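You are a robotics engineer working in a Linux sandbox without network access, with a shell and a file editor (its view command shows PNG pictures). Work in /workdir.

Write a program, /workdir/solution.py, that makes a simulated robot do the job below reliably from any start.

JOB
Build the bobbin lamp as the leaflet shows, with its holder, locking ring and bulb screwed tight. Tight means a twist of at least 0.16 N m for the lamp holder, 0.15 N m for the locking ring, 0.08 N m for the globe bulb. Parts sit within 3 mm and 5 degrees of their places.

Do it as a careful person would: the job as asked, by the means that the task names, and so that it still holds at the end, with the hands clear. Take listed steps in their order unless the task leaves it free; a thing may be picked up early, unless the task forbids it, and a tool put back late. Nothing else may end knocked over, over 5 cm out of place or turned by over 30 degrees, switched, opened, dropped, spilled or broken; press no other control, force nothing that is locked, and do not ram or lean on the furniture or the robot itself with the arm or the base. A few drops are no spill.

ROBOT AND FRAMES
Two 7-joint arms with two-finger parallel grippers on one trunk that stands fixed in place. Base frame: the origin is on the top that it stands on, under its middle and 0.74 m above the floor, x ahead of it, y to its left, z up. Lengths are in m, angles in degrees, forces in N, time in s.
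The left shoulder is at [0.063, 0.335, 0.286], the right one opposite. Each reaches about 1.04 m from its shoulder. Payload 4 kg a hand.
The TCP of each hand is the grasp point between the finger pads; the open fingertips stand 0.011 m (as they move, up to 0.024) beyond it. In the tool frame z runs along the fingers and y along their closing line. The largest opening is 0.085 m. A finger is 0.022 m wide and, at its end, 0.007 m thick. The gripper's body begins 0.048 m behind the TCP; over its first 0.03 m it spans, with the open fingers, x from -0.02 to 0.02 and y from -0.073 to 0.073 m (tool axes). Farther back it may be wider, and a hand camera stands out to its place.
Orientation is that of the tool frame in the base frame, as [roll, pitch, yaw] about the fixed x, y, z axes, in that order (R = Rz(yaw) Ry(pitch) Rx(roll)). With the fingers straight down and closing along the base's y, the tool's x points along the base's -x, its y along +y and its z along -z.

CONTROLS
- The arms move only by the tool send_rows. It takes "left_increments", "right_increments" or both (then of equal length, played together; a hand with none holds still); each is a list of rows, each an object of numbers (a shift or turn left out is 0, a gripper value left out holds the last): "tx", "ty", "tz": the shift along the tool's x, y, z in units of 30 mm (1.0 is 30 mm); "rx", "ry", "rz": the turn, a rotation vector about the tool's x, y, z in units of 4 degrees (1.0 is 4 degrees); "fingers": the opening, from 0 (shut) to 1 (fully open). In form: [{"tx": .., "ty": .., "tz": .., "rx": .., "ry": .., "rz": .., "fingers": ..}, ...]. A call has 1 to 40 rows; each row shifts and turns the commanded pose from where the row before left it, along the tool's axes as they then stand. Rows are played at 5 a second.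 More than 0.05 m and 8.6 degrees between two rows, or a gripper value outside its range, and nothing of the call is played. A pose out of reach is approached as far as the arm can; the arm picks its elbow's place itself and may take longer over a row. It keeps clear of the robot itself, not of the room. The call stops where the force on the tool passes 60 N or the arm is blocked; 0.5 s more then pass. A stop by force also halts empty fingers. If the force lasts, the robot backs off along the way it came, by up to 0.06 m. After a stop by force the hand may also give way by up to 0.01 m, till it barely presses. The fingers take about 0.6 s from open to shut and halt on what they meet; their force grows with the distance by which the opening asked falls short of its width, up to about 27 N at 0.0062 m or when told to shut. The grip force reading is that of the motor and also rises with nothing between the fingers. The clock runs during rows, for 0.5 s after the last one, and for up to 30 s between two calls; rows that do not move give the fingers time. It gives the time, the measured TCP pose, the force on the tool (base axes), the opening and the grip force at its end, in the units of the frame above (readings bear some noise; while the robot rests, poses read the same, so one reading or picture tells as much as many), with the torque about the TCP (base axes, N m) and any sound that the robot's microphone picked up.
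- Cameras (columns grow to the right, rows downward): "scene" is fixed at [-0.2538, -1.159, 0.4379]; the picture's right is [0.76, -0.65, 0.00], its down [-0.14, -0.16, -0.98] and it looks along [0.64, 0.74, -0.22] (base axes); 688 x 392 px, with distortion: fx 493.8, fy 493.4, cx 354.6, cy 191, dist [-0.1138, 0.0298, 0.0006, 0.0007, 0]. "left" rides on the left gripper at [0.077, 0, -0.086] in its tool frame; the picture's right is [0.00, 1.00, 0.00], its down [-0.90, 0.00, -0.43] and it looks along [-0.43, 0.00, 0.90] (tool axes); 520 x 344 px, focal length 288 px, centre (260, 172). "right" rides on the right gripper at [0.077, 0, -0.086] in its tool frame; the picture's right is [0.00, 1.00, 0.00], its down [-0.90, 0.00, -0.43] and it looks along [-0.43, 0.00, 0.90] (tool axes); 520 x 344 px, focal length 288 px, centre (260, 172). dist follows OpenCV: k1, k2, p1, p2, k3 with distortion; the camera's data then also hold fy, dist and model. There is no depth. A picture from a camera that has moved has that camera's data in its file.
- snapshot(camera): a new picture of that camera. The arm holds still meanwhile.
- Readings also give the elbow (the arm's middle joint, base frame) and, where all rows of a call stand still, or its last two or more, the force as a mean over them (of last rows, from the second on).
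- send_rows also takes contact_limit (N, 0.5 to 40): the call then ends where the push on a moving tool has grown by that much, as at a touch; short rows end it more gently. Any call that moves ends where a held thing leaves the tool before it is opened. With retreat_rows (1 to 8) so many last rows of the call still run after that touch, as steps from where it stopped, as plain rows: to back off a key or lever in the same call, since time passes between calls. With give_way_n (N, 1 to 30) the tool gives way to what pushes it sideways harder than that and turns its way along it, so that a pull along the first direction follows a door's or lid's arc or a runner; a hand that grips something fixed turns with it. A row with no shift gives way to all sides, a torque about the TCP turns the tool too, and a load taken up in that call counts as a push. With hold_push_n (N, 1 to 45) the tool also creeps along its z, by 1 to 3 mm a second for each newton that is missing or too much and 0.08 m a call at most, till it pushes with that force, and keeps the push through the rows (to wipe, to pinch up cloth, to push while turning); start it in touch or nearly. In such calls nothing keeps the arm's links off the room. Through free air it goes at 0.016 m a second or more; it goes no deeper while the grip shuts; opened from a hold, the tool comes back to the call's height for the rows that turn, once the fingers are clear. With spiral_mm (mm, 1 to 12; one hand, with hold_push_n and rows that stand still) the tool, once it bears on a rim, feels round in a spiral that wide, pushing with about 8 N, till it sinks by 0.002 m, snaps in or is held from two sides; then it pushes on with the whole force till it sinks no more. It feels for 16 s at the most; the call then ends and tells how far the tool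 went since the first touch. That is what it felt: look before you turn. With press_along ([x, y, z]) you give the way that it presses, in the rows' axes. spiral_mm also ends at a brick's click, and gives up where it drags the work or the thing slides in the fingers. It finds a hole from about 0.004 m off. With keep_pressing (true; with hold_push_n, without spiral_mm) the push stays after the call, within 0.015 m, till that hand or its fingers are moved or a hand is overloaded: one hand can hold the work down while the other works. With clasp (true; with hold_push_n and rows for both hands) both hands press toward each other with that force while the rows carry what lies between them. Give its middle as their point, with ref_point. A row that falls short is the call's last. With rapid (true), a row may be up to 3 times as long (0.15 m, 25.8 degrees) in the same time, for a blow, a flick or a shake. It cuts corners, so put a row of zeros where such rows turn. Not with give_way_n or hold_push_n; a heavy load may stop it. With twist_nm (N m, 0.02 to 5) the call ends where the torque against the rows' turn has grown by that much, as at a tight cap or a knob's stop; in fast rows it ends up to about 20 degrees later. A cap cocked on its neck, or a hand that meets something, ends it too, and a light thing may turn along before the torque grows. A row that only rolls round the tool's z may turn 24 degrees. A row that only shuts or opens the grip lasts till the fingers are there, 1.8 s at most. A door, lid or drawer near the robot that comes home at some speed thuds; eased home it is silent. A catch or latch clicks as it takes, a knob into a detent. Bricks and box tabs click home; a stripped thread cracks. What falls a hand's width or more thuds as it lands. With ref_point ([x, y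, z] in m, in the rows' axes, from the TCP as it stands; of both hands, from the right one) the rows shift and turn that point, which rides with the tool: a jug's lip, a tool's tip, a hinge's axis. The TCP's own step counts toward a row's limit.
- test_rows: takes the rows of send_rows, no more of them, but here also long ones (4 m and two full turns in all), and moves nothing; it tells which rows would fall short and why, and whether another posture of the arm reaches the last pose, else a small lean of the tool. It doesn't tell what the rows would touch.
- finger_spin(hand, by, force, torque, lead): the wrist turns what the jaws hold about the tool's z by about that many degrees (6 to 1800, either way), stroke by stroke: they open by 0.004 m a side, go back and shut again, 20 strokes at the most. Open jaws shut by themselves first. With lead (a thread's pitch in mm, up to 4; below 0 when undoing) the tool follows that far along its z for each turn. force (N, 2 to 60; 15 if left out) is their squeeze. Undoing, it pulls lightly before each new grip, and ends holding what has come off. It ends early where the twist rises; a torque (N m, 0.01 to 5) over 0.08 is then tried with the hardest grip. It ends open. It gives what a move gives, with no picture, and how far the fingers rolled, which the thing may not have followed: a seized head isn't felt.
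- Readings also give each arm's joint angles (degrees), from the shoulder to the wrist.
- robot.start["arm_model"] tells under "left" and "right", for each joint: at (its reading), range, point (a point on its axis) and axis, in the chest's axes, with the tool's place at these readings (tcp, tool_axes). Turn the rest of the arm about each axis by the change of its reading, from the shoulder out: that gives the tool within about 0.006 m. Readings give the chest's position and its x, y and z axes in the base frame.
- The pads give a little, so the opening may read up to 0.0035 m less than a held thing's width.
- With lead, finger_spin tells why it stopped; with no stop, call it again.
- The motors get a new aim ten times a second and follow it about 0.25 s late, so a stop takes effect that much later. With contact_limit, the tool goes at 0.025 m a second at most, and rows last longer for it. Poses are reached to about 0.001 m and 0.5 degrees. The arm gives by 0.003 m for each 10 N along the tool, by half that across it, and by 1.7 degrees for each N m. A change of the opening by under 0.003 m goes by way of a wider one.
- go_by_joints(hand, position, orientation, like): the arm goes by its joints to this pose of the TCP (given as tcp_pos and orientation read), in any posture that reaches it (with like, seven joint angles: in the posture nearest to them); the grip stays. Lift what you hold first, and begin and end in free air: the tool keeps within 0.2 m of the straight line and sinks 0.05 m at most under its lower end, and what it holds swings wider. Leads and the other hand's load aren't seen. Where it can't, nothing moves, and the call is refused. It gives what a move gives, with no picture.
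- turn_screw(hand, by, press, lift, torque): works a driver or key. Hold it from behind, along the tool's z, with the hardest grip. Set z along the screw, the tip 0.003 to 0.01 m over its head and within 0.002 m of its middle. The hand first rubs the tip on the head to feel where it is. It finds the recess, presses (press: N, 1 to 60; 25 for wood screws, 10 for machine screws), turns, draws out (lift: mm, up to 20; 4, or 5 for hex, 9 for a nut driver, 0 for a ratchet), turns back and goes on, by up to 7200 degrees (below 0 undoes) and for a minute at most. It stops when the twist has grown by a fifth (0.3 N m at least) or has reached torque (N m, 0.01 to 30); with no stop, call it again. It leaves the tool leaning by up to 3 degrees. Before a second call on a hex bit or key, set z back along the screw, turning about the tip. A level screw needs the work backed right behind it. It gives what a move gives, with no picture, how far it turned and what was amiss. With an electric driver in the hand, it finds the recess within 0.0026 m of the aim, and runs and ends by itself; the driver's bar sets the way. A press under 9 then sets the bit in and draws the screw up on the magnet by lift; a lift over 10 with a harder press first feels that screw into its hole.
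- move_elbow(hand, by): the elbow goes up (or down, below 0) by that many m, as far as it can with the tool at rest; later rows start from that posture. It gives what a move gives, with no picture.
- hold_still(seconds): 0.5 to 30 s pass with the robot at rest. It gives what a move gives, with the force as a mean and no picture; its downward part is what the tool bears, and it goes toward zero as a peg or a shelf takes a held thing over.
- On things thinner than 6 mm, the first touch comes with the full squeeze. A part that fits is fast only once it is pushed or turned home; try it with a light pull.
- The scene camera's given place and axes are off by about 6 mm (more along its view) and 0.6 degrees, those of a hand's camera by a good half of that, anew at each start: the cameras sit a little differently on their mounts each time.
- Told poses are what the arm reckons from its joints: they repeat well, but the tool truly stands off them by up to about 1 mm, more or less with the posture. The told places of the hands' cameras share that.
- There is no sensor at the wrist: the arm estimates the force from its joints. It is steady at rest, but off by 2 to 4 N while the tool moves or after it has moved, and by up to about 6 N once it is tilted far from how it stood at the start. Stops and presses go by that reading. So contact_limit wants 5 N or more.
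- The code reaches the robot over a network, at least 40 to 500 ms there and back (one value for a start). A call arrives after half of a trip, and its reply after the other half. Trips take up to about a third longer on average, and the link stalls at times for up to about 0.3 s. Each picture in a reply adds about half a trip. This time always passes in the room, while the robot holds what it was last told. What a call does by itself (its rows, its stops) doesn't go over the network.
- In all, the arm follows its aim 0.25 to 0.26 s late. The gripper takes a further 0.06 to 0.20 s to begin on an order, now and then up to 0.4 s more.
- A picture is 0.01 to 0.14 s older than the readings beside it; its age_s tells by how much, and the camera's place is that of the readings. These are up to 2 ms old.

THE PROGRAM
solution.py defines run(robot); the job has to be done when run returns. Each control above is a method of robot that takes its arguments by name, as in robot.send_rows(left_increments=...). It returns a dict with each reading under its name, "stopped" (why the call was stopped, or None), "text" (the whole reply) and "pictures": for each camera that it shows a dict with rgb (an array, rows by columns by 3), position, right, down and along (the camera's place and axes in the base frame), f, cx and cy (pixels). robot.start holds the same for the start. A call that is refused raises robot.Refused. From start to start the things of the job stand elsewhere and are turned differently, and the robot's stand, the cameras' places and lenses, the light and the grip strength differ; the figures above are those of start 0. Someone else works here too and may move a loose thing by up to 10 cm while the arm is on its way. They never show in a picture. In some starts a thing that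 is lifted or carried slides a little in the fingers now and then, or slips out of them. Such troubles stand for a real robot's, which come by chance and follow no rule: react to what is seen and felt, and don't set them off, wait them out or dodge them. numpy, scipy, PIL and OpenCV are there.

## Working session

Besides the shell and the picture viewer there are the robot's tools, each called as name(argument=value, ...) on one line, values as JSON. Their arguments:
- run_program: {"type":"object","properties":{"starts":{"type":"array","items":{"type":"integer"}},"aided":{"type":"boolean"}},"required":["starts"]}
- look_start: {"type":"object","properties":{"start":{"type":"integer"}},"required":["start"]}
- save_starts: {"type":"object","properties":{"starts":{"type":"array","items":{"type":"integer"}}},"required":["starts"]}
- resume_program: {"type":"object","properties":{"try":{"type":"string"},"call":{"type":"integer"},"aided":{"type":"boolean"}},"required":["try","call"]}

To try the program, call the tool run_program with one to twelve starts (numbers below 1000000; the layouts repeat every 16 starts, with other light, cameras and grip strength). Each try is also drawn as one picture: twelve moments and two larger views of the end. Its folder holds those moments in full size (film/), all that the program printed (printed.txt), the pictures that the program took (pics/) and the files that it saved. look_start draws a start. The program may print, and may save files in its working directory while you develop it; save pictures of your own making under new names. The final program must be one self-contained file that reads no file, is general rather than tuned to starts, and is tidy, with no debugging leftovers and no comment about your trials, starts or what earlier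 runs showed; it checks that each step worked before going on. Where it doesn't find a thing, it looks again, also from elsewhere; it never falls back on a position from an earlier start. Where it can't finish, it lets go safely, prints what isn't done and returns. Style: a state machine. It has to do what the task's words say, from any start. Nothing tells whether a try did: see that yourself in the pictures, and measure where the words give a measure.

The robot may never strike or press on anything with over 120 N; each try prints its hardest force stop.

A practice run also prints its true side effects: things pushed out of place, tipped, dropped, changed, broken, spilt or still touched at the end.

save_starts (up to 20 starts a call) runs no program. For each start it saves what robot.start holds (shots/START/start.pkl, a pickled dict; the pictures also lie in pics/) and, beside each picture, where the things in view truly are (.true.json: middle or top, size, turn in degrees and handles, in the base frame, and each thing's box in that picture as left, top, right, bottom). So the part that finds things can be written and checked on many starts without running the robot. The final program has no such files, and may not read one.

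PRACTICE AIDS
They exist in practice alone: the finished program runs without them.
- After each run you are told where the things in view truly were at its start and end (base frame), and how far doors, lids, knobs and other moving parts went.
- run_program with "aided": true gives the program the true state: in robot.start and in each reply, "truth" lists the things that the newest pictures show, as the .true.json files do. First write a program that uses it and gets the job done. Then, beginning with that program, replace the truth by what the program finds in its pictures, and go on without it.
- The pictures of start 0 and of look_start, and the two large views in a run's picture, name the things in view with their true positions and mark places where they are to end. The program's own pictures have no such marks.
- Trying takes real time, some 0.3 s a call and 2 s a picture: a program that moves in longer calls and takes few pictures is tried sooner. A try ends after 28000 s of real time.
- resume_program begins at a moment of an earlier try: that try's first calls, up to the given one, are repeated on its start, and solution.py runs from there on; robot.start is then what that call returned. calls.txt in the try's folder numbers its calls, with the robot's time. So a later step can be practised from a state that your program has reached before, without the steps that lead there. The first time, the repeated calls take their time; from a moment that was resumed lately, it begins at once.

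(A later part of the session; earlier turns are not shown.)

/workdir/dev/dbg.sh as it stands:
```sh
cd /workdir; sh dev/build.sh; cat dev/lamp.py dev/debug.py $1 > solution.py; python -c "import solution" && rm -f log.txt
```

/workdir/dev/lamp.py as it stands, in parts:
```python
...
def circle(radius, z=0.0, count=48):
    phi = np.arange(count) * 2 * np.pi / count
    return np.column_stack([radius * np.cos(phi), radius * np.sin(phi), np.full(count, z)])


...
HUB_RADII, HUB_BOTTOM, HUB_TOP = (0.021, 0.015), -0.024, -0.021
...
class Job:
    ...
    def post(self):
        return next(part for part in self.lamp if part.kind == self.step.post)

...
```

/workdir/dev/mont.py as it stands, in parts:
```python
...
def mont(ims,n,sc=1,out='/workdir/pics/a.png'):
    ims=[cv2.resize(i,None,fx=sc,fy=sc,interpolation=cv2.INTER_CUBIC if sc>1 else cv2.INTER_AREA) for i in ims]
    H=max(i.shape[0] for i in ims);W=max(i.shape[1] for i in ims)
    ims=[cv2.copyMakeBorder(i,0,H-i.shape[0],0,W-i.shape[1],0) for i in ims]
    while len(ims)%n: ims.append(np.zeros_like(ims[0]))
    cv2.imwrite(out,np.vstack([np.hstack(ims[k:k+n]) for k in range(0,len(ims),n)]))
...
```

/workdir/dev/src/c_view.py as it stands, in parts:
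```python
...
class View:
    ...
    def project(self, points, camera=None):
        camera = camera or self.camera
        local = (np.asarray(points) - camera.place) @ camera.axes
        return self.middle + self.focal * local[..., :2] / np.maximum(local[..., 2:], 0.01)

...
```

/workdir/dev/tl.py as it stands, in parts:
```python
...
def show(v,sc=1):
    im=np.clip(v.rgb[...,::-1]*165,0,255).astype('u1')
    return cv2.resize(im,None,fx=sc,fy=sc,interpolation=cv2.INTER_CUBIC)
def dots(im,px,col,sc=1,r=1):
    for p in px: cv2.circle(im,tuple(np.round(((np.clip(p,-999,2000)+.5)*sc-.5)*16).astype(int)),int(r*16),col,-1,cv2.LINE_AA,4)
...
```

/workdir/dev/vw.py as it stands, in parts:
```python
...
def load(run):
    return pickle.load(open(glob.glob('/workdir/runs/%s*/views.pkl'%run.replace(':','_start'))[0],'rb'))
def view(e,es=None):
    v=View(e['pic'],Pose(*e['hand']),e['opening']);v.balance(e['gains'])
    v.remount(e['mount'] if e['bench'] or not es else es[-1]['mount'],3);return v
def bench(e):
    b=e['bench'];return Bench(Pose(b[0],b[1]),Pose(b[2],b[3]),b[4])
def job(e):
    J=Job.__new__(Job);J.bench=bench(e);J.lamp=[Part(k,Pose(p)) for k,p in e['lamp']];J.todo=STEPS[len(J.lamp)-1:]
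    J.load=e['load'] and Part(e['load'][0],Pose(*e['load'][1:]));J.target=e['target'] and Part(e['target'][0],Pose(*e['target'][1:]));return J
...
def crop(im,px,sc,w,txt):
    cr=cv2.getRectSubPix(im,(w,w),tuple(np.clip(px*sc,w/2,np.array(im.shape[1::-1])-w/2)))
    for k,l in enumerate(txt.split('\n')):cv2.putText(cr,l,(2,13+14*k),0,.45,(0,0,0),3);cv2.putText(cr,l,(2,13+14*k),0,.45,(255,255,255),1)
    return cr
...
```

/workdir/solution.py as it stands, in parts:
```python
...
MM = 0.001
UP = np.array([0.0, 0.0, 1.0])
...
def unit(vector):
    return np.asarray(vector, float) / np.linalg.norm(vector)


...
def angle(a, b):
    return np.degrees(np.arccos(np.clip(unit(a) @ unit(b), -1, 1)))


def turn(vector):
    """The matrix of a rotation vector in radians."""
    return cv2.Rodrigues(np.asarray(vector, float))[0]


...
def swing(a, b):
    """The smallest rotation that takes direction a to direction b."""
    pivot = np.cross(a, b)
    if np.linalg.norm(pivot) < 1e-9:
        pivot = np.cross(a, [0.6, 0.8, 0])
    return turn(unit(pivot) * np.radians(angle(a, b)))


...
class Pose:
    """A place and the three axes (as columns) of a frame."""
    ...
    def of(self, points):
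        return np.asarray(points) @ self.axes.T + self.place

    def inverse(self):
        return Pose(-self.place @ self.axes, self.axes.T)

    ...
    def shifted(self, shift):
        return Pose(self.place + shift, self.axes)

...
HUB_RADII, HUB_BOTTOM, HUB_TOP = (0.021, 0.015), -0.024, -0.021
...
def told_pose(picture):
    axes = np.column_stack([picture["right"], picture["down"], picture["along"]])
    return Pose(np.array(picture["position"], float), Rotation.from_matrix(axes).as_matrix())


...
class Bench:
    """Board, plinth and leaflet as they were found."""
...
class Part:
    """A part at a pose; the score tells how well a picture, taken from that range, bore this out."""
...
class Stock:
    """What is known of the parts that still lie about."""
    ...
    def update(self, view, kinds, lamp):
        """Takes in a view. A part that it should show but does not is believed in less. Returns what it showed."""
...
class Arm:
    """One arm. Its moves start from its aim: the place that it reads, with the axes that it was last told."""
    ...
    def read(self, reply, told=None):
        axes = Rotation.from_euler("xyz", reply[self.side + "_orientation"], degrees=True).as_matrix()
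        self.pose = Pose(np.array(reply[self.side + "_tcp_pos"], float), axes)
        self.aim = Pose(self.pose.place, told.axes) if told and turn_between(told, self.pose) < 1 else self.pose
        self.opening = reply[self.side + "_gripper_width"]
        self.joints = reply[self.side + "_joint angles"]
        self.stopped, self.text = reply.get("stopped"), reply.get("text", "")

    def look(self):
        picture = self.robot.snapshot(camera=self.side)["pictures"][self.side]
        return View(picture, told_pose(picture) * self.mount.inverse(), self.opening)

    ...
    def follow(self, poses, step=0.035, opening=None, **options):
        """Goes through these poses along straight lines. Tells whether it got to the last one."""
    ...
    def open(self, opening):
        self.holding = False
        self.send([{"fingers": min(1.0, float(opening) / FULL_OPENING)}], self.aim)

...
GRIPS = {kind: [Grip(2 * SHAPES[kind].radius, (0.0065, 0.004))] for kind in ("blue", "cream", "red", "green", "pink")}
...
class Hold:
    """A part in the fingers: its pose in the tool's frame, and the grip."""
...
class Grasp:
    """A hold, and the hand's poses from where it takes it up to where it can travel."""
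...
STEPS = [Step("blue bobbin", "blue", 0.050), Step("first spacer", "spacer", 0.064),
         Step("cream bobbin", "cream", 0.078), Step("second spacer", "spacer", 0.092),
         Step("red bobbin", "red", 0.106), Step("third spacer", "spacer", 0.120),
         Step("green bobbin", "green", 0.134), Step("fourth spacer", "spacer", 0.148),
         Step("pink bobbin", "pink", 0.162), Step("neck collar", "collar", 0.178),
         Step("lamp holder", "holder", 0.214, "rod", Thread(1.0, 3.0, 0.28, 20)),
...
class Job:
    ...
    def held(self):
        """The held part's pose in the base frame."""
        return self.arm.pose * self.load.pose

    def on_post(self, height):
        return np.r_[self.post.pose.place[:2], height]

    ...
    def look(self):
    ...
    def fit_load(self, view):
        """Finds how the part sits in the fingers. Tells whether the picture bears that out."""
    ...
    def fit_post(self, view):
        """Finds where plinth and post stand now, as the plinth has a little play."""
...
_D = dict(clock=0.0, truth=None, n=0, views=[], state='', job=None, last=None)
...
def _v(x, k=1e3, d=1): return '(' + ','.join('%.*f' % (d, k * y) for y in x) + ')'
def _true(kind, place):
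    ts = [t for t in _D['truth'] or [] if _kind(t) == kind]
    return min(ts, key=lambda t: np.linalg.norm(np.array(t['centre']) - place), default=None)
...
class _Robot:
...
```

```bash
cd /workdir/dev && (time python t4.py) 2>&1 | cut -c1-400
```

```text
017_start16 t 5.8 blu 0.77(-1,-1,-1|37/35) cre 0.73(-2,0,-0) red 0.76(-2,-1,-0) gre 0.75(-0,-1,-0) pin 0.58(-1,0,-0|53/53) spa 0.88(-1,-1,-0) spa 0.87(-1,-1,-0) spa 0.83(-1,-1,-0) spa 0.73(-1,-1,-0) col 0.88(-1,-2,-0) rin 0.79(-1,-1,-0) hol 0.76(0,-1,-0) bul 0.77(-0,-0,-0) sha 0.61(-3,-2,2|0/5)
017_start17 t 5.0 blu 0.72(-2,-1,-0) cre 0.78(-1,-1,-0) red 0.76(0,-2,-1|34/33) gre 0.77(-1,-2,-1|40/39) pin 0.87(-1,-1,-0) spa 0.90(-1,-1,-0) spa 0.88(-1,-2,-0) spa 0.86(-1,-1,0) spa 0.72(-1,-1,-0) col 0.94(-2,-2,-0) rin 0.93(-1,-1,-0) hol 0.81(0,-2,-0) bul 0.78(-1,-1,-0) sha 0.82(-1,-1,1)
017_start18 t 6.3 blu 0.78(-1,-1,-0) cre 0.53(-2,-2,-0) red 0.75(-0,-1,-0|32/27) gre 0.87(-1,-1,-0) pin 0.54(-2,-2,-0) spa 0.87(-0,-1,-0) spa 0.87(-0,-1,-0) spa 0.81(-1,-1,-0) spa 0.71(-1,-1,-0) col 0.56(-1,-1,-0) BAD:collar 0.15@0.61,-0.02|43 rin 0.76(-1,-2,-2|30/31) hol 0.87(-0,-0,-0) bul 0.78(1,-2,-0) sha 0.67(0,-1,1)
017_start19 t 5.9 blu 0.94(1,-0,-0) cre 0.60(-0,-0,-0) red 0.88(1,-1,-0) gre 0.89(1,-1,-0) pin 0.79(1,0,0) spa 0.92(1,-1,-0) spa 0.86(1,-0,-0) spa 0.81(1,-0,-0) spa 0.70(1,-0,-0) col 0.75(1,-0,-0) rin 0.92(2,-1,-0) hol 0.78(1,-1,-0) bul 0.78(1,0,-0) sha 0.71(2,-1,1)
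017_start22 t 5.2 blu 0.93(1,-1,-0) cre 0.87(1,-1,-0) red 0.95(1,-1,-0) gre 0.94(1,-1,-0) pin 0.78(1,-1,-0) spa 0.89(1,-1,-0) spa 0.86(1,-1,-0) spa 0.85(1,-1,0) spa 0.56(1,-1,-0) col 0.86(1,-1,-0) rin 0.60(1,-1,0|26/33) hol 0.75(1,-2,-0) bul 0.79(0,-2,-0) sha 0.67(1,-1,1)
017_start23 t 5.9 blu 0.75(0,0,-1|33/31) cre 0.52(-1,-1,-1|32/33) red 0.74(0,-0,0|38/36) gre 0.92(-0,1,-0) pin 0.56(-1,-0,-0) spa 0.90(0,0,0) spa 0.84(0,0,-0) spa 0.81(0,0,-0) spa 0.74(1,0,-0) col 0.75(0,1,-0) rin 0.67(1,1,0) hol 0.88(0,1,-0) bul 0.78(0,1,-0) sha 0.64(1,1,1)
017_start25 t 4.6 blu 0.95(-1,0,-0) cre 0.77(-2,2,0|30/31) red 0.98(-1,1,-0) gre 0.96(-2,1,-0) pin 0.60(-1,1,-0) spa 0.89(-1,1,0) spa 0.68(-2,1,-0) spa 0.67(-1,1,-0) spa 0.34(-1,-0,-0) col 0.96(-0,1,0) rin 0.97(-0,2,-0) hol 0.87(-1,1,-0) bul 0.79(-1,2,-0) sha 0.64(-1,2,-1|7/8)
017_start29 t 5.2 blu 0.82(-3,0,-2|31/30) cre 0.57(-2,1,-0) red 0.73(-1,-0,-1|36/33) gre 0.79(-1,1,-0) pin 0.61(-3,1,-0) spa 0.85(-1,0,-0) spa 0.82(-1,0,-0) spa 0.82(-1,0,-0) spa 0.72(-1,0,-0) col 0.84(-0,0,-0) rin 0.94(-1,1,-0) hol 0.79(-1,3,-0|104/102) bul 0.79(-1,0,-0) sha 0.62(-1,1,1)
018_start34 t 5.5 blu 0.85(0,1,0) cre 0.58(-1,1,-0) red 0.75(1,2,-1|30/27) gre 0.94(1,1,-0) pin 0.61(0,0,-0) spa 0.91(1,1,-0) spa 0.82(1,1,-0) spa 0.76(0,1,-0) spa 0.68(1,1,-0) col 0.89(1,1,-0) BAD:collar 0.13@0.61,-0.02|42 rin 0.82(0,1,-1|30/31) hol 0.89(1,1,-0) bul 0.78(1,0,-0) sha 0.75(2,1,1)

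real	0m54.853s
user	0m51.662s
sys	0m0.968s
```

```bash
cd /workdir && sed -n 204,275p runs/022_start25/log.txt | cut -c1-330; cat dev/ins.py
```

```text
  464 CHOOSE shade #221 q3=24
  464 APPROACH shade #221 q3=24
  464    plan a-50 roll-8 held(-38.7,-84.0,41.5) way(-0.7,0.0,0.7)
  470    #223 seen True (972,-107,61) s0.70 err(-1.2,1.1,1.0) tilt 7/8
  470 CLOSE_IN shade #223 
  473    #225 seen True (971,-107,62) s0.70 err(-2.3,0.5,1.7) tilt 7/8
  476 GRASP shade #226 
  478    shut w4.8 off (-0.5,-0.8,-0.0)
  481 CARRY shade #230 
  486    #232 load True s0.80 (-38.0,-82.5,38.7) a-50 err(-0.8,-0.8,1.2) tilt 1/1 w4.8
  486    post (579.0,-149.7) err(-1.0,1.3)
  486 INSERT shade #232 q3=-48
  488    #234 bring (0.5,0.1,0.5) to 270.0 F (1.0,-0.4,-1.1)
  491    #235 send_rows (662.1,-154.9,321.0) F (1.9,-0.5,-0.1) w4.8 q (-24,52,-48,56,-14,75,86) stopped in row 10: TOUCH 
  491    #235 bring (1.1,0.0,4.2) to 262.0 F (1.9,-0.5,-0.1)
  496    #236 send_rows (668.7,-156.8,311.5) F (0.0,0.9,-0.1) w4.8 q (-22,56,-46,50,-15,81,82) the right tool went since the first touch: [0.0073, -0.0018, -0.0094] stopped in row 3: it sank and bears again, or is held from two sides 
  497    #237 send_rows (669.0,-157.2,311.0) F (0.3,-0.3,0.8) w4.8 q (-22,56,-46,50,-15,81,82) stopped in row 4: TOUCH 
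  497    #237 bring (2.5,0.4,10.0) to 256.0 F (0.3,-0.3,0.8)
  497    #238 load True s0.77 (-34.2,-85.3,35.1) a-50 err(-0.3,-0.0,1.9) tilt 11/11 w4.8
  497   !! FAILED it does not go on
  499 CARRY shade #239 q3=-46
  501    #240 move_elbow (668.2,-156.8,369.1) F (0.4,0.3,-1.0) w4.8 q (-12,49,-18,42,-38,93,86) right hand out of reach, approached as far as the arm can: row 1 
  502    #242 load True s0.77 (-36.0,-84.2,36.6) a-51 err(-0.1,-0.1,1.5) tilt 1/1 w4.8
  502    post (579.0,-149.7) err(-1.0,1.3)
  502 INSERT shade #242 q3=-17
  505    #244 bring (0.1,0.1,0.1) to 270.0 F (1.3,0.8,-1.8)
  507    #245 send_rows (661.9,-155.5,322.8) F (1.7,0.1,-0.2) w4.8 q (-14,45,-18,60,-39,79,101) stopped in row 9: TOUCH 
  507    #245 bring (1.2,0.3,5.9) to 262.0 F (1.7,0.1,-0.2)
  522    #246 send_rows (662.5,-152.3,317.7) F (0.9,-0.1,1.1) w5.1 q (-13,49,-19,52,-37,86,99) the right tool went since the first touch: [0.0011, 0.003, -0.0053] stopped in row 3: it sank and bears again, or is held from two sides 
  523    #247 send_rows (663.5,-151.8,316.6) F (0.7,-1.1,1.9) w5.1 q (-13,50,-19,50,-36,87,98) stopped in row 5: TOUCH 
  523    #247 bring (-0.2,-2.9,10.1) to 256.0 F (0.7,-1.1,1.9)
  523    #248 load True s0.81 (-32.6,-86.3,34.0) a-51 err(-0.6,0.4,1.8) tilt 6/7 w5.1
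  523   !! FAILED it does not go on
  525 CARRY shade #249 q3=-19
  527    #251 load True s0.80 (-35.7,-84.4,36.3) a-51 err(-0.0,-0.6,2.2) tilt 3/2 w4.8
  527    post (578.8,-149.9) err(-1.2,1.1)
  527 INSERT shade #251 q3=-20
  529    #253 bring (-0.4,0.4,-0.1) to 270.0 F (1.2,-0.7,-1.5)
  532    #254 send_rows (662.0,-150.5,323.4) F (1.9,0.9,-0.4) w4.8 q (-14,48,-21,55,-36,83,101) stopped in row 9: TOUCH 
  532    #254 bring (1.4,-0.4,6.4) to 262.0 F (1.9,0.9,-0.4)
  536    #255 send_rows (667.1,-150.9,318.0) F (1.8,0.5,0.8) w4.8 q (-14,50,-20,51,-36,85,98) the right tool went since the first touch: [0.0055, -0.0005, -0.0053] stopped in row 3: it sank and bears again, or is held from two sides 
  537    #256 send_rows (666.7,-150.9,318.4) F (3.1,1.0,-1.2) w4.8 q (-14,50,-20,51,-36,85,98) stopped in row 4: TOUCH 
  537    #256 bring (3.6,-0.3,11.3) to 256.0 F (3.1,1.0,-1.2)
  537    #257 load True s0.78 (-34.2,-85.4,34.9) a-51 err(0.3,-0.9,1.5) tilt 4/5 w4.8
  537   !! FAILED it does not go on
  539 CARRY shade #258 q3=-21
  540    #260 load True s0.77 (-35.9,-84.3,36.4) a-51 err(-0.7,0.4,1.8) tilt 1/1 w4.8
  540    post (578.8,-149.7) err(-1.2,1.3)
  540 INSERT shade #260 q3=-21
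  543    #262 bring (0.1,-0.0,-0.1) to 270.0 F (1.1,1.0,-1.5)
  545    #263 send_rows (661.3,-148.1,323.3) F (2.2,0.1,0.7) w4.8 q (-14,49,-22,52,-35,84,100) stopped in row 8: TOUCH 
  545    #263 bring (0.6,-0.6,6.3) to 262.0 F (2.2,0.1,0.7)
  556    #264 send_rows (659.7,-146.2,316.7) F (0.5,0.3,2.8) w5.1 q (-13,52,-22,47,-34,89,98) the right tool went since the first touch: [-0.0011, 0.0019, -0.0066] stopped in row 3: it sank and bears again, or is held from two sides 
  558    #265 send_rows (660.7,-145.9,315.7) F (1.9,0.2,3.5) w5.1 q (-13,53,-22,46,-34,90,98) stopped in row 6: TOUCH 
  558    #265 bring (-3.1,-1.6,9.9) to 256.0 F (1.9,0.2,3.5)
  558    #266 load True s0.81 (-32.1,-86.7,32.9) a-51 err(-0.1,-0.2,1.3) tilt 7/8 w5.1
  558   !! FAILED it does not go on
  560 CARRY shade #267 q3=-22
  568    #269 load True s0.77 (-38.0,-84.3,38.2) a-51 err(-0.7,1.6,0.4) tilt 3/3 w4.8
  568    post (579.0,-149.5) err(-1.0,1.5)
  568 INSERT shade #269 q3=35
  571    #271 bring (0.1,-0.4,-0.2) to 270.0 F (-1.0,-0.4,1.0)
  573    #272 send_rows (501.1,-175.8,322.8) F (-1.3,-0.6,2.2) w4.8 q (67,36,35,80,29,85,-107) stopped in row 9: TOUCH 
  573    #272 bring (-0.7,-0.4,2.8) to 262.0 F (-1.3,-0.6,2.2)
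  592    #273 send_rows (491.1,-180.9,287.6) F (0.9,-2.9,7.0) w5.1 q (71,35,36,90,32,76,-118) the right tool went since the first touch: [-0.0098, -0.0044, -0.0101] 
  594    #274 bring (-1.8,-0.4,-6.1) to 256.0 F (2.5,-2.3,-2.2)
  594    #275 load True s0.79 (-40.3,-83.5,41.3) a-52 err(0.7,1.1,-0.7) tilt 3/2 w4.8
  596    open at (-2.4,-1.5,243.3) F (0.6,-3.7,2.5)
  597 CHECK shade #277 q3=36
  598    #279 sits True (0.7,0.8,0.2) o0.70 v0.41 f1.00
  598 CHOOSE ring #279 q3=36
  598 APPROACH ring #279 q3=36
# per insertion: hold tilt, first-touch stop (mm above the aim of the entry push), spiral shift, offset at release
import sys,re,glob
for f in sorted(sum([glob.glob('/workdir/runs/%s*/log.txt'%a.replace(':','_start')) for a in sys.argv[1:]],[])):
    out=[];cur=None
    for l in open(f):
        if ' load True' in l and (cur is None or 'load' not in cur): a=re.search(r' a(-?\d+)',l).group(1)
        if ' INSERT ' in l: cur=l.split()[2][:3]+'/a'+a+' ';nb=0
        elif cur is not None:
            if ' bring ' in l:
                nb+=1;v=re.search(r'\((.*?)\)',l).group(1).split(',')
                if nb==2 and float(v[2])>1.2: cur+='^%.0f'%float(v[2])
            if 'first touch' in l: v=eval(re.search(r'touch: (\[.*?\])',l).group(1));cur+=' S(%.1f,%.1f)'%(v[0]*1e3,v[1]*1e3)
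            if 'open at' in l: v=re.search(r'\((.*?)\)',l).group(1).split(',');out.append(cur+' o(%s,%s)'%(v[0],v[1]));cur=None
            if 'FAILED' in l: out.append(cur+' FAIL');cur=None
    print(f.split('/')[-2][-2:],' | '.join(out).replace('  ',' '))
```

```bash
cd /workdir/dev && cat t13.py && python t13.py 2>&1 | tail -40
```

```text
# load-post error in the frame of the camera's heading, grouped
from t9 import *
def one(run):
    rows=[]
    for e in load(run):
        if e['state']!='carry': continue
        v=view(e);J=job(e);k=e['kind']
        tp=[t for t in e['truth'] if 'plinth' in t['name']];tl_=[t for t in e['truth'] if kind(t)==k and t['centre'][2]>.19]
        if not tp or not tl_: continue
        J.fit_load(v);P=v.hand*J.load.pose;J.fit_post(v)
        d=(P.of([0,0,-.015 if k=='bulb' else 0])-tl_[0]['centre'])-np.r_[(J.post.pose.place-tp[0]['centre'])[:2],0]
        h=unit(v.hand.axes[:,0]*[1,1,0]);s=np.cross(UP,h)
        if k=='shade': s=s*np.sign(s@(P.place-v.hand.place))
        rows.append((k,-np.degrees(np.arctan2(J.load.pose.z[0],-J.load.pose.z[2])),d@h*1e3,d@s*1e3,d[2]*1e3,d[0]*1e3,d[1]*1e3,np.degrees(np.arctan2(h[1],h[0]))))
    return rows
if __name__=='__main__':
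    from multiprocessing import Pool
    R=sum(Pool(2).map(one,sys.argv[1:]),[]);g={}
    for r in R: g.setdefault(('bob' if r[0] in('blue','cream','red','green','pink') else r[0],-1 if r[1]<-15 else 1 if r[1]>15 else 0),[]).append(r[1:])
    for k in sorted(g):
        a=np.array(g[k]);print(k,len(a),'alpha %.0f'%a[:,0].mean(),'toward cam/side/up',np.median(a[:,1:4],0).round(1),'sd',a[:,1:4].std(0).round(1),'xy',np.median(a[:,4:6],0).round(1),'head',a[:,6].mean().round(),a[:,6].std().round())
```

```bash
cd /workdir
cat > dev/mkres.py <<'EOF'
# builds a solution.py that restores the Job from a view of an earlier run:  mkres.py 022:25 232 body.py
import sys,os,subprocess
os.chdir('/workdir/dev')
from vw import *
es=load(sys.argv[1]);e=next(x for x in es if x['n']==int(sys.argv[2]))
first=next(x for x in es if x['bench']);S=Stock(bench(first))
for x in es:
    if x['n']>e['n']: break
    if x['state']=='grasp' and x['target']: S.parts=[p for p in S.parts if np.linalg.norm(p.pose.place-x['target'][1])>.01]
    if x['state'] in ('survey','search') or (x['state']=='approach' and x['n']>e['n']-30):
        lamp=[Part(k,Pose(p)) for k,p in (x['lamp'] or first['lamp'])]
        S.update(view(x,[first]),Counter(s.kind for s in STEPS[len(e['lamp'])-1:]),lamp)
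m=Pose(*e['hand']).inverse()*told_pose(e['pic'])
L=lambda v: v.tolist() if isinstance(v,np.ndarray) else [L(x) for x in v] if isinstance(v,(list,tuple)) else float(v) if isinstance(v,np.floating) else v
st={k:L(e[k]) for k in ('mount','gains','load','target','lamp','bench')};st['m']=L([m.place,m.axes]);st['stock']=[L([p.kind,p.pose.place,p.pose.axes,p.score,p.range]) for p in S.parts]
open('/tmp/extra.py','w').write('''

_ST=%r
def restore(robot):
    A=np.array;s=_ST;R=_Robot(robot)
    J=Job.__new__(Job);J.robot=R;a=J.arm=Arm.__new__(Arm);a.robot,a.side=R,"right";a.read(robot.start);a.mount=Pose(A(s['m'][0]),A(s['m'][1]))
    b=s['bench'];J.bench=Bench(Pose(A(b[0]),A(b[1])),Pose(A(b[2]),A(b[3])),None if b[4] is None else A(b[4]));J.stock=Stock(J.bench)
    J.stock.parts=[Part(k,Pose(A(p),A(x)),sc,r) for k,p,x,sc,r in s['stock']]
    J.mount,J.gains=A(s['mount']),A(s['gains']);J.lamp=[Part(k,Pose(A(p))) for k,p in s['lamp']];J.todo=STEPS[len(J.lamp)-1:]
    J.load,J.target=[s[k] and Part(s[k][0],Pose(A(s[k][1]),A(s[k][2]))) for k in ('load','target')]
    a.holding=bool(J.load);J.plan=J.load and Grasp(Hold(J.load,GRIPS[J.load.kind][0]),[a.aim]*4)
    J.tries=J.states=0;J.tight=False;J.trouble=None;J.shunned=[];_D['job']=J;_D['last']=robot.start
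    return J
def run(robot):
    t0=_time.time()
    try: body(restore(robot))
    except Exception: print(_tb.format_exc()[-900:])
    print('real %%.0f s, clock %%.0f'%%(_time.time()-t0,_D['clock']));_pk.dump(_D['views'],open('views.pkl','wb'))
'''%st+open(sys.argv[3]).read())
subprocess.run('sh /workdir/dev/dbg.sh /tmp/extra.py',shell=True)
EOF
cat > dev/x1.py <<'EOF'
def body(J):
    arm=J.arm;entry=J.entry
    v=J.look();J.fit_load(v);J.fit_post(v)
    def at(h,du=0,dv=0,tilt=0):
        # hub centre at height h (mm from entry), offsets in mm, near side low by tilt
        ax=turn(np.radians(tilt)*np.cross(u,UP))@axes
        hub=J.load.pose.of([0,0,HUB_BOTTOM])
        return Pose(J.on_post(entry+HUB_BOTTOM+h*MM)+(du+ou)*MM*u+(dv+ov)*MM*w-ax@hub,ax)
    def straight(): arm.follow([at(-7)],step=0.0015)
    def sweep():
        arm.follow([at(3,-3,0,4)]);arm.follow([at(-1.5,-3,0,4),at(-3,2,0,4),at(-7)],step=0.0012)
    def helix():
        arm.follow([at(1-4.5*s,2*np.cos(s*4*np.pi),2*np.sin(s*4*np.pi)) for s in np.linspace(0,1,17)]+[at(-7)],step=0.002)
    home=None
    for name,f,grid in (('straight',straight,[(0,0),(1,0),(-1,0),(0,1),(0,-1),(-2,0),(2,0)]),('sweep',sweep,[(0,0),(2,0),(-2,0),(0,2),(0,-2),(1.5,1.5),(-1.5,-1.5)]),('helix',helix,[(0,0),(2,0),(-2,0),(0,2),(0,-2),(1.5,1.5),(-1.5,-1.5)])):
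        for ou,ov in grid:
            axes=swing(J.held.z,UP)@arm.aim.axes
            u=unit((J.held.place-arm.pose.place)@arm.pose.axes[:,1]*arm.pose.axes[:,1]*[1,1,0]);w=np.cross(UP,u)
            arm.follow([at(14),at(7)],step=0.01);arm.follow([at(3)])
            f();F=_D['last']['right_contact_force']
            keep=J.load;v=J.look();t=_true('shade',J.held.place);J.fit_load(v);H=J.held;J.load=keep
            print(name,ou,ov,'true z %.0f tilt %d'%(t['centre'][2]*1e3-entry*1e3,t['tilt']),'est %.1f tilt %.1f'%((H.place[2]-entry)*1e3,angle(H.z,UP)),'uv(%.1f,%.1f)'%((H.place-J.on_post(0))@u*1e3,(H.place-J.on_post(0))@w*1e3),'F',_v(F,1))
            arm.follow([arm.aim.shifted(0.025*UP)],step=0.008)
            v=J.look();J.fit_load(v)
    print('u',u.round(2),'load',_v(J.load.pose.place))
EOF
python dev/mkres.py 022:25 232 x1.py && grep -n "^23[0-2]" runs/022_start25/calls.txt | cut -c1-200
```

```text
230:230 481.0 s send_rows
231:231 485.6 s send_rows
232:232 485.7 s snapshot
```

resume_program(try="022_start25", call=231, aided=true)

```text
start 25: the program ran to its end; ended at 637 s after 134 calls; force stops 0; side effects: bl shade is still touched; picture: runs/023_start25/film.png
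truly, at the start (base frame, m): wooden bobbin middle [0.182, -0.212, 0.022], turned 38.0 degrees; brass spacer middle [0.45, -0.276, 0.024], turned 0.0 degrees; wooden bobbin middle [0.54, -0.022, 0.018], turned -65.0 degrees; brass spacer middle [0.39, -0.276, 0.024], turned 0.0 degrees; wooden bobbin middle [0.604, -0.27, 0.022], turned 154.0 degrees; brass spacer middle [0.33, -0.276, 0.024], turned 0.0 degrees; wooden bobbin middle [0.331, -0.146, 0.022], turned -101.0 degrees; brass spacer middle [0.27, -0.276, 0.024], turned 0.0 degrees; wooden bobbin middle [0.517, -0.249, 0.022], turned -140.0 degrees; neck collar middle [0.6, -0.367, 0.006], turned 68.0 degrees; leaf shade middle [0.973, -0.11, 0.061], turned -107.0 degrees; lamp holder middle [0.701, -0.316, 0.041], turned -19.0 degrees; locking ring middle [0.789, -0.152, 0.018], turned -74.0 degrees; globe bulb middle [0.737, -0.043, 0.05], turned -7.0 degrees; lamp plinth middle [0.58, -0.151, 0.103], turned 0.0 degrees; lamp leaflet middle [0.58, 0.172, 0.133], turned 6.0 degrees
truly, at the end (base frame, m): wooden bobbin middle [0.58, -0.151, 0.05], turned -89.0 degrees; brass spacer middle [0.579, -0.15, 0.064], turned 10.0 degrees; wooden bobbin middle [0.58, -0.15, 0.078], turned -128.0 degrees; brass spacer middle [0.579, -0.15, 0.092], turned 12.0 degrees; wooden bobbin middle [0.579, -0.15, 0.106], turned 152.0 degrees; brass spacer middle [0.58, -0.15, 0.119], turned 2.0 degrees; wooden bobbin middle [0.58, -0.15, 0.133], turned -109.0 degrees; brass spacer middle [0.579, -0.151, 0.147], turned 37.0 degrees; wooden bobbin middle [0.579, -0.151, 0.161], turned -159.0 degrees; neck collar middle [0.58, -0.151, 0.177], turned 72.0 degrees; leaf shade middle [0.581, -0.147, 0.282], turned -15.0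 degrees; lamp holder middle [0.58, -0.151, 0.214], turned -13.0 degrees; locking ring middle [0.789, -0.152, 0.018], turned -74.0 degrees; globe bulb middle [0.737, -0.043, 0.05], turned -7.0 degrees; lamp plinth middle [0.58, -0.151, 0.103], turned -2.0 degrees; lamp board middle [0.58, -0.181, 0.015], turned 0.0 degrees
straight 0 0 true z 1 tilt 4 est 2.6 tilt 3.3 uv(1.5,-0.1) F (3.8,-0.2,5.7)
straight 1 0 true z 1 tilt 2 est 2.0 tilt 1.7 uv(0.6,-0.8) F (4.6,0.9,7.7)
straight -1 0 true z 1 tilt 2 est 1.8 tilt 1.7 uv(-1.0,0.1) F (5.7,1.7,8.7)
straight 0 1 true z 1 tilt 2 est 1.9 tilt 1.5 uv(-0.1,0.5) F (6.0,0.0,7.4)
straight 0 -1 true z 0 tilt 2 est 1.8 tilt 1.1 uv(-0.9,-1.2) F (7.6,-0.5,8.2)
straight -2 0 true z 0 tilt 3 est 1.7 tilt 2.0 uv(-2.6,-0.3) F (5.0,0.4,8.0)
straight 2 0 true z 1 tilt 2 est 2.1 tilt 1.6 uv(1.8,0.4) F (5.5,-1.2,9.1)
sweep 0 0 true z 1 tilt 3 est 2.3 tilt 2.0 uv(-1.0,-0.0) F (6.5,1.0,5.2)
sweep 2 0 true z 1 tilt 3 est 2.0 tilt 2.8 uv(2.4,-0.4) F (4.6,-0.7,6.3)
sweep -2 0 true z -9 tilt 1 est -7.9 tilt 0.7 uv(-1.4,1.1) F (1.0,-1.4,-2.0)
sweep 0 2 true z -12 tilt 1 est -10.8 tilt 1.7 uv(-0.9,1.4) F (1.7,0.7,-3.0)
sweep 0 -2 true z 1 tilt 5 est 3.1 tilt 3.5 uv(1.7,-1.9) F (5.2,-0.1,4.7)
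sweep 1.5 1.5 true z -12 tilt 2 est -10.5 tilt 2.6 uv(-0.2,1.1) F (2.1,-0.8,-1.9)
sweep -1.5 -1.5 true z 1 tilt 4 est 3.4 tilt 3.5 uv(0.1,-1.9) F (5.6,1.6,1.9)
helix 0 0 true z 1 tilt 4 est 2.6 tilt 3.0 uv(0.2,-0.6) F (3.0,-0.5,7.3)
helix 2 0 true z 1 tilt 4 est 2.6 tilt 3.1 uv(2.7,-0.5) F (2.6,0.8,7.3)
helix -2 0 true z -9 tilt 1 est -6.9 tilt 0.5 uv(-1.4,1.0) F (1.9,-1.9,-0.2)
helix 0 2 true z 1 tilt 5 est 2.8 tilt 4.0 uv(2.3,1.2) F (3.6,-0.3,5.5)
helix 0 -2 true z 1 tilt 3 est 2.4 tilt 2.6 uv(0.4,-3.3) F (3.3,0.0,6.5)
helix 1.5 1.5 true z 1 tilt 4 est 2.8 tilt 3.2 uv(2.3,1.1) F (3.5,0.0,6.7)
helix -1.5 -1.5 true z -8 tilt 1 est -6.4 tilt 0.5 uv(-1.6,0.9) F (1.2,-2.5,-0.1)
u [-1.  0. -0.] load (-39.7,-82.9,37.3)
real 727 s, clock 636
```

```bash
cd /workdir/dev && cat > t15.py <<'EOF'
from vw import *
es=load(sys.argv[1]);ims=[]
for i in map(int,sys.argv[2].split(',')):
    e=es[i];v=view(e);J=job(e);sc=6
    v.rgb=np.float32(e['pic']['rgb'])*np.float32(e['gains'])
    im=show(v,sc);v=view(e);J.fit_load(v);P=v.hand*J.load.pose
    if len(sys.argv)>3:
        dots(im,v.project(P.of(circle(.015,HUB_TOP))),(255,0,255),sc,1);dots(im,v.project(P.of(circle(.021,HUB_TOP))),(255,0,255),sc,1)
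        dots(im,v.project(J.post.pose.of(circle(.013,.029))),(0,160,0),sc,1);dots(im,v.project(J.post.pose.of(circle(.0076,.029,24))),(0,255,0),sc,1)
    ims.append(crop(im,v.project(J.post.pose.of([0,0,.027])),sc,480,'%d'%i))
    print(i,(v.camera.place-P.of([0,0,HUB_TOP])).round(3),v.project(J.post.pose.of([0,0,.027])).round())
mont(ims,3,1)
EOF
python t15.py 023:25 0,1,5,19,21,33 o; python t13.py 022:16 022:18 022:19 022:21 022:22 022:23 022:24 022:25 022:27 022:29 021:17
```

```text
0 [ 0.081 -0.02   0.189] [167. 221.]
1 [ 0.082 -0.021  0.185] [133. 274.]
5 [ 0.075 -0.023  0.187] [125. 275.]
19 [ 0.073 -0.021  0.19 ] [123. 273.]
21 [ 0.073 -0.022  0.192] [128. 272.]
33 [ 0.075 -0.022  0.19 ] [124. 275.]
('bob', -1) 14 alpha -27 toward cam/side/up [ 0.2 -0.1  0.9] sd [0.5 0.4 0.9] xy [0.2 0.1] head 24.0 30.0
('bob', 0) 29 alpha -3 toward cam/side/up [-0.8  0.1  0.7] sd [0.7 0.4 0.8] xy [-0.8 -0.2] head 15.0 0.0
('bob', 1) 12 alpha 27 toward cam/side/up [-0.3  0.   1.1] sd [1.8 0.3 0.9] xy [-0.5  0.3] head 11.0 57.0
('bulb', 0) 7 alpha 0 toward cam/side/up [-0.5 -0.2  1.5] sd [0.3 0.3 0.4] xy [-0.4  0. ] head 18.0 44.0
('bulb', 1) 4 alpha 35 toward cam/side/up [-0.4 -0.   1.6] sd [0.2 0.7 0.4] xy [-0.1  0.2] head -75.0 0.0
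('collar', 0) 9 alpha 3 toward cam/side/up [-1.1  0.2  0.4] sd [0.4 0.2 0.5] xy [-1.  -0.2] head 15.0 0.0
('collar', 1) 2 alpha 19 toward cam/side/up [-0.6  0.   0.5] sd [0.1 0.2 0.2] xy [-0.3 -0.5] head 60.0 0.0
('holder', -1) 2 alpha -25 toward cam/side/up [ 0.6  0.6 -0.6] sd [0.6 0.2 0.3] xy [0.4 0.7] head 15.0 0.0
('holder', 0) 8 alpha -1 toward cam/side/up [-0.8  0.1  0.1] sd [0.5 0.4 0.4] xy [-0.8 -0.1] head 15.0 0.0
('holder', 1) 1 alpha 93 toward cam/side/up [1.5 0.3 0.9] sd [0. 0. 0.] xy [ 0.2 -1.5] head -92.0 0.0
('ring', -1) 2 alpha -21 toward cam/side/up [0.3 0.  0.6] sd [0.2 0.3 1. ] xy [0.2 0.4] head 46.0 31.0
('ring', 0) 13 alpha -3 toward cam/side/up [-0.7  0.2  1.1] sd [0.3 0.4 0.5] xy [-0.5 -0.1] head 14.0 25.0
('ring', 1) 1 alpha 19 toward cam/side/up [-0.6  0.3  0.8] sd [0. 0. 0.] xy [-0.   0.7] head -60.0 0.0
('shade', -1) 15 alpha -37 toward cam/side/up [-0.5  0.3  0.2] sd [0.9 0.7 1.4] xy [-0.1 -0. ] head 36.0 42.0
('spacer', -1) 1 alpha -24 toward cam/side/up [-1.2 -0.1 -1.3] sd [0. 0. 0.] xy [-1.2 -0.1] head 0.0 0.0
('spacer', 0) 38 alpha 2 toward cam/side/up [-1.1  0.4  0.2] sd [0.5 0.4 0.4] xy [-1.1  0. ] head 16.0 6.0
('spacer', 1) 5 alpha 19 toward cam/side/up [-0.8 -0.2  0.9] sd [0.5 0.4 0.4] xy [-0.2 -0.7] head 60.0 0.0
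```

View /workdir/pics/a.png

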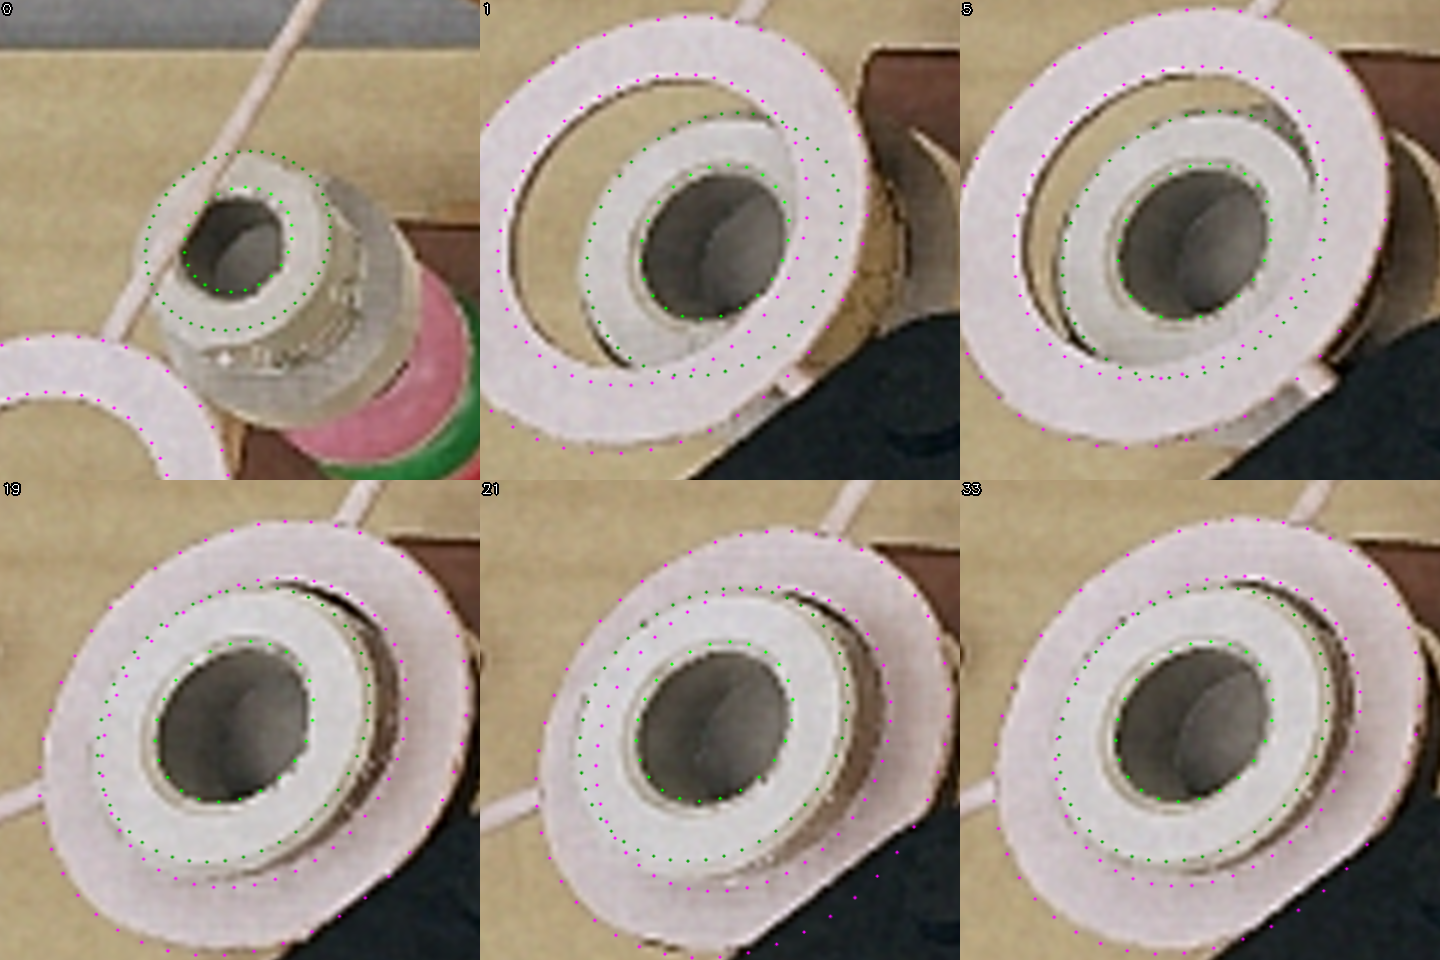

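```bash
cd /workdir/dev && python ins.py 022:16 022:19 022:23 022:27 022:29 | cut -c1-900; python ins.py 022 021 | tr '|' '\n' | grep -c S; python ins.py 022 021 | tr '|' '\n' | wc -l;  python ins.py 022 021 | tr '|' '\n' | grep "S(" | sed 's/^[0-9]* //' | cut -c1-3 | sort | uniq -c
```

```text
16 blu/a-39 o(-0.0,0.4) | spa/a-24 o(-0.8,0.4) | cre/a0 o(-0.2,-0.2) | spa/a-2 ^2 o(-1.2,0.7) | red/a-0 o(0.2,0.4) | spa/a8 ^2 o(-0.6,0.8) | gre/a-9 ^2 o(0.2,0.3) | spa/a20 o(-0.5,-0.5) | pin/a-38 o(0.3,0.4) | col/a2 o(-0.8,0.4) | hol/a-29 o(0.1,1.0) | sha/a-40 o(0.5,0.2) | rin/a-1 o(-0.6,1.0) | bul/a40 o(0.3,0.0)
19 blu/a29 ^6 S(-2.4,3.1) o(-2.1,2.7) | spa/a-3 ^6 S(-2.8,1.1) o(-2.0,0.7) | cre/a20 o(-0.4,0.7) | spa/a-3 ^5 S(-1.2,0.1) o(-1.5,0.8) | red/a-1 ^5 S(-2.5,0.2) o(-2.3,0.9) | spa/a8 ^4 S(-3.2,-0.8) o(-4.4,-0.1) | gre/a-9 ^5 S(-4.5,-0.2) o(-3.1,0.6) | spa/a8 ^6 S(-2.0,2.2) o(-2.1,1.6) | pin/a-10 o(-1.5,0.8) | col/a19 ^2 S(-4.4,-1.2) o(-5.3,-0.7) | hol/a-0 ^6 S(-2.3,1.5) o(-2.1,1.5) | sha/a-30 ^4 S(1.3,-3.8) o(-1.6,-0.8) | rin/a-11 ^6 S(-3.0,0.6) o(-2.2,1.6) | bul/a30 o(-0.0,0.3)
23 blu/a-34 o(-0.8,-1.0) | spa/a-1 ^6 S(-2.3,-0.7) o(-1.7,0.3) | cre/a-24 o(-0.7,-0.1) | spa/a-1 ^3 S(-0.1,0.3) o(-0.7,0.3) | red/a-24 ^2 o(-0.7,-0.4) | spa/a8 ^3 S(0.1,-3.0) o(-1.4,-3.4) | gre/a-9 ^4 S(-3.3,-0.7) o(-2.5,-0.8) | spa/a8 ^4 S(-1.0,0.0) o(-1.5,0.1) | pin/a19 ^4 S(0.0,-0.1) o(-0.5,0.0) | col/a2 o(-1.6,-0.1) | hol/a-1 ^5 S(-2.8,-0.6) o(-2.2,-0.2) | sha/a-30 ^3 S(-0.1,-5.2) o(-0.7,-0.8) | rin/a8 o(-1.2,-0.7) | bul/a10 o(-0.7,0.7)
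27 blu/a-9 o(0.6,-0.2) | spa/a-2 o(-0.3,-0.4) | cre/a-22 o(-0.4,-0.7) | spa/a-3 o(0.1,-0.3) | red/a-1 o(-0.4,-0.4) | spa/a8 o(0.1,-0.6) | gre/a-1 o(0.2,-0.1) | spa/a8 o(-0.6,-0.2) | pin/a19 o(-0.1,0.0) | col/a-0 o(-0.3,-0.2) | hol/a-20 o(-0.3,-0.8) | sha/a-30 ^3 S(-1.5,-5.6) o(-2.2,-1.4) | rin/a-0 o(0.4,-0.4) | bul/a40 o(-0.1,-0.2)
29 blu/a52 o(-0.5,-0.2) | spa/a-3 ^4 S(-1.0,-0.3) o(-1.6,-1.9) | cre/a-0 o(0.3,-0.5) | spa/a-3 ^5 S(-1.1,-2.1) o(-0.6,-1.4) | red/a-24 o(-0.1,-1.6) | spa/a8 ^2 S(-0.3,-0.2) o(-1.1,-1.5) | gre/a-1 o(-0.8,-1.3) | spa/a19 o(-0.1,-1.2) | pin/a9 o(-0.0,-0.8) | col/a1 o(-1.0,-0.7) | hol/a93 ^5 S(-0.8,-3.0) o(-0.7,-2.7) | sha/a-20 ^3 S(-0.7,7.3) o(0.9,-0.1) | rin/a-1 ^4 S(-0.9,-0.9) o(-0.6,-1.8) | bul/a11 o(0.6,-0.4)
69
201
      1 blu
      1 bul
      3 col
      1 cre
      4 gre
      6 hol
      2 pin
      5 red
      9 rin
     11 sha
     26 spa
```

```bash
cd /workdir && cat > dev/x1.py <<'EOF'
def body(J):
    arm=J.arm;entry=J.entry
    v=J.look();J.fit_load(v);J.fit_post(v)
    def at(h,du=0,dv=0,tilt=0):
        ax=turn(np.radians(tilt)*np.cross(u,UP))@axes
        hub=J.load.pose.of([0,0,HUB_BOTTOM])
        return Pose(J.on_post(entry+HUB_BOTTOM+(h+1.6)*MM)+(du+ou-1.3)*MM*u+(dv+ov+1.1)*MM*w-ax@hub,ax)
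    def near():
        arm.follow([at(9,-7,0,10),at(4,-7,0,10)]);arm.follow([at(-2,-7,0,10),at(-2.5,3,0,10),at(-3,3,0,6),at(-4,3,0,2),at(-5,2),at(-8)],step=0.0015)
    def far():
        arm.follow([at(9,5,0,-12),at(4,5,0,-12)]);arm.follow([at(-2,5,0,-12),at(-3,-4,0,-12),at(-3.5,-4,0,-8),at(-4,-4,0,-4),at(-5,-3),at(-8)],step=0.0015)
    G=[(0,0),(0,2),(0,-2),(2,0),(-2,0),(2,2),(-2,-2),(0,3.5),(0,-3.5)]
    for name,f,grid in (('near',near,G),('far',far,G)):
        for ou,ov in grid:
            axes=swing(J.held.z,UP)@arm.aim.axes
            u=unit((J.held.place-arm.pose.place)@arm.pose.axes[:,1]*arm.pose.axes[:,1]*[1,1,0]);w=np.cross(UP,u)
            arm.follow([at(14)],step=0.01)
            f();F=_D['last']['right_contact_force']
            keep=J.load;v=J.look();t=_true('shade',J.held.place);h=_true('holder',J.held.place);J.fit_load(v);H=J.held;J.load=keep
            print(name,ou,ov,'true z %.0f tilt %d'%(t['centre'][2]*1e3-entry*1e3,t['tilt']),'est tilt %.1f'%angle(H.z,UP),'uv(%.1f,%.1f)'%((H.place-J.on_post(0))@u*1e3,(H.place-J.on_post(0))@w*1e3),'F',_v(F,1),h and (h['centre'],h['tilt']))
            arm.follow([arm.aim.shifted(0.025*UP)],step=0.008)
            v=J.look();J.fit_load(v)
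    print('u',u.round(2),'load',_v(J.load.pose.place))
EOF
python dev/mkres.py 022:25 232 x1.py
```

```text
(no output)
```

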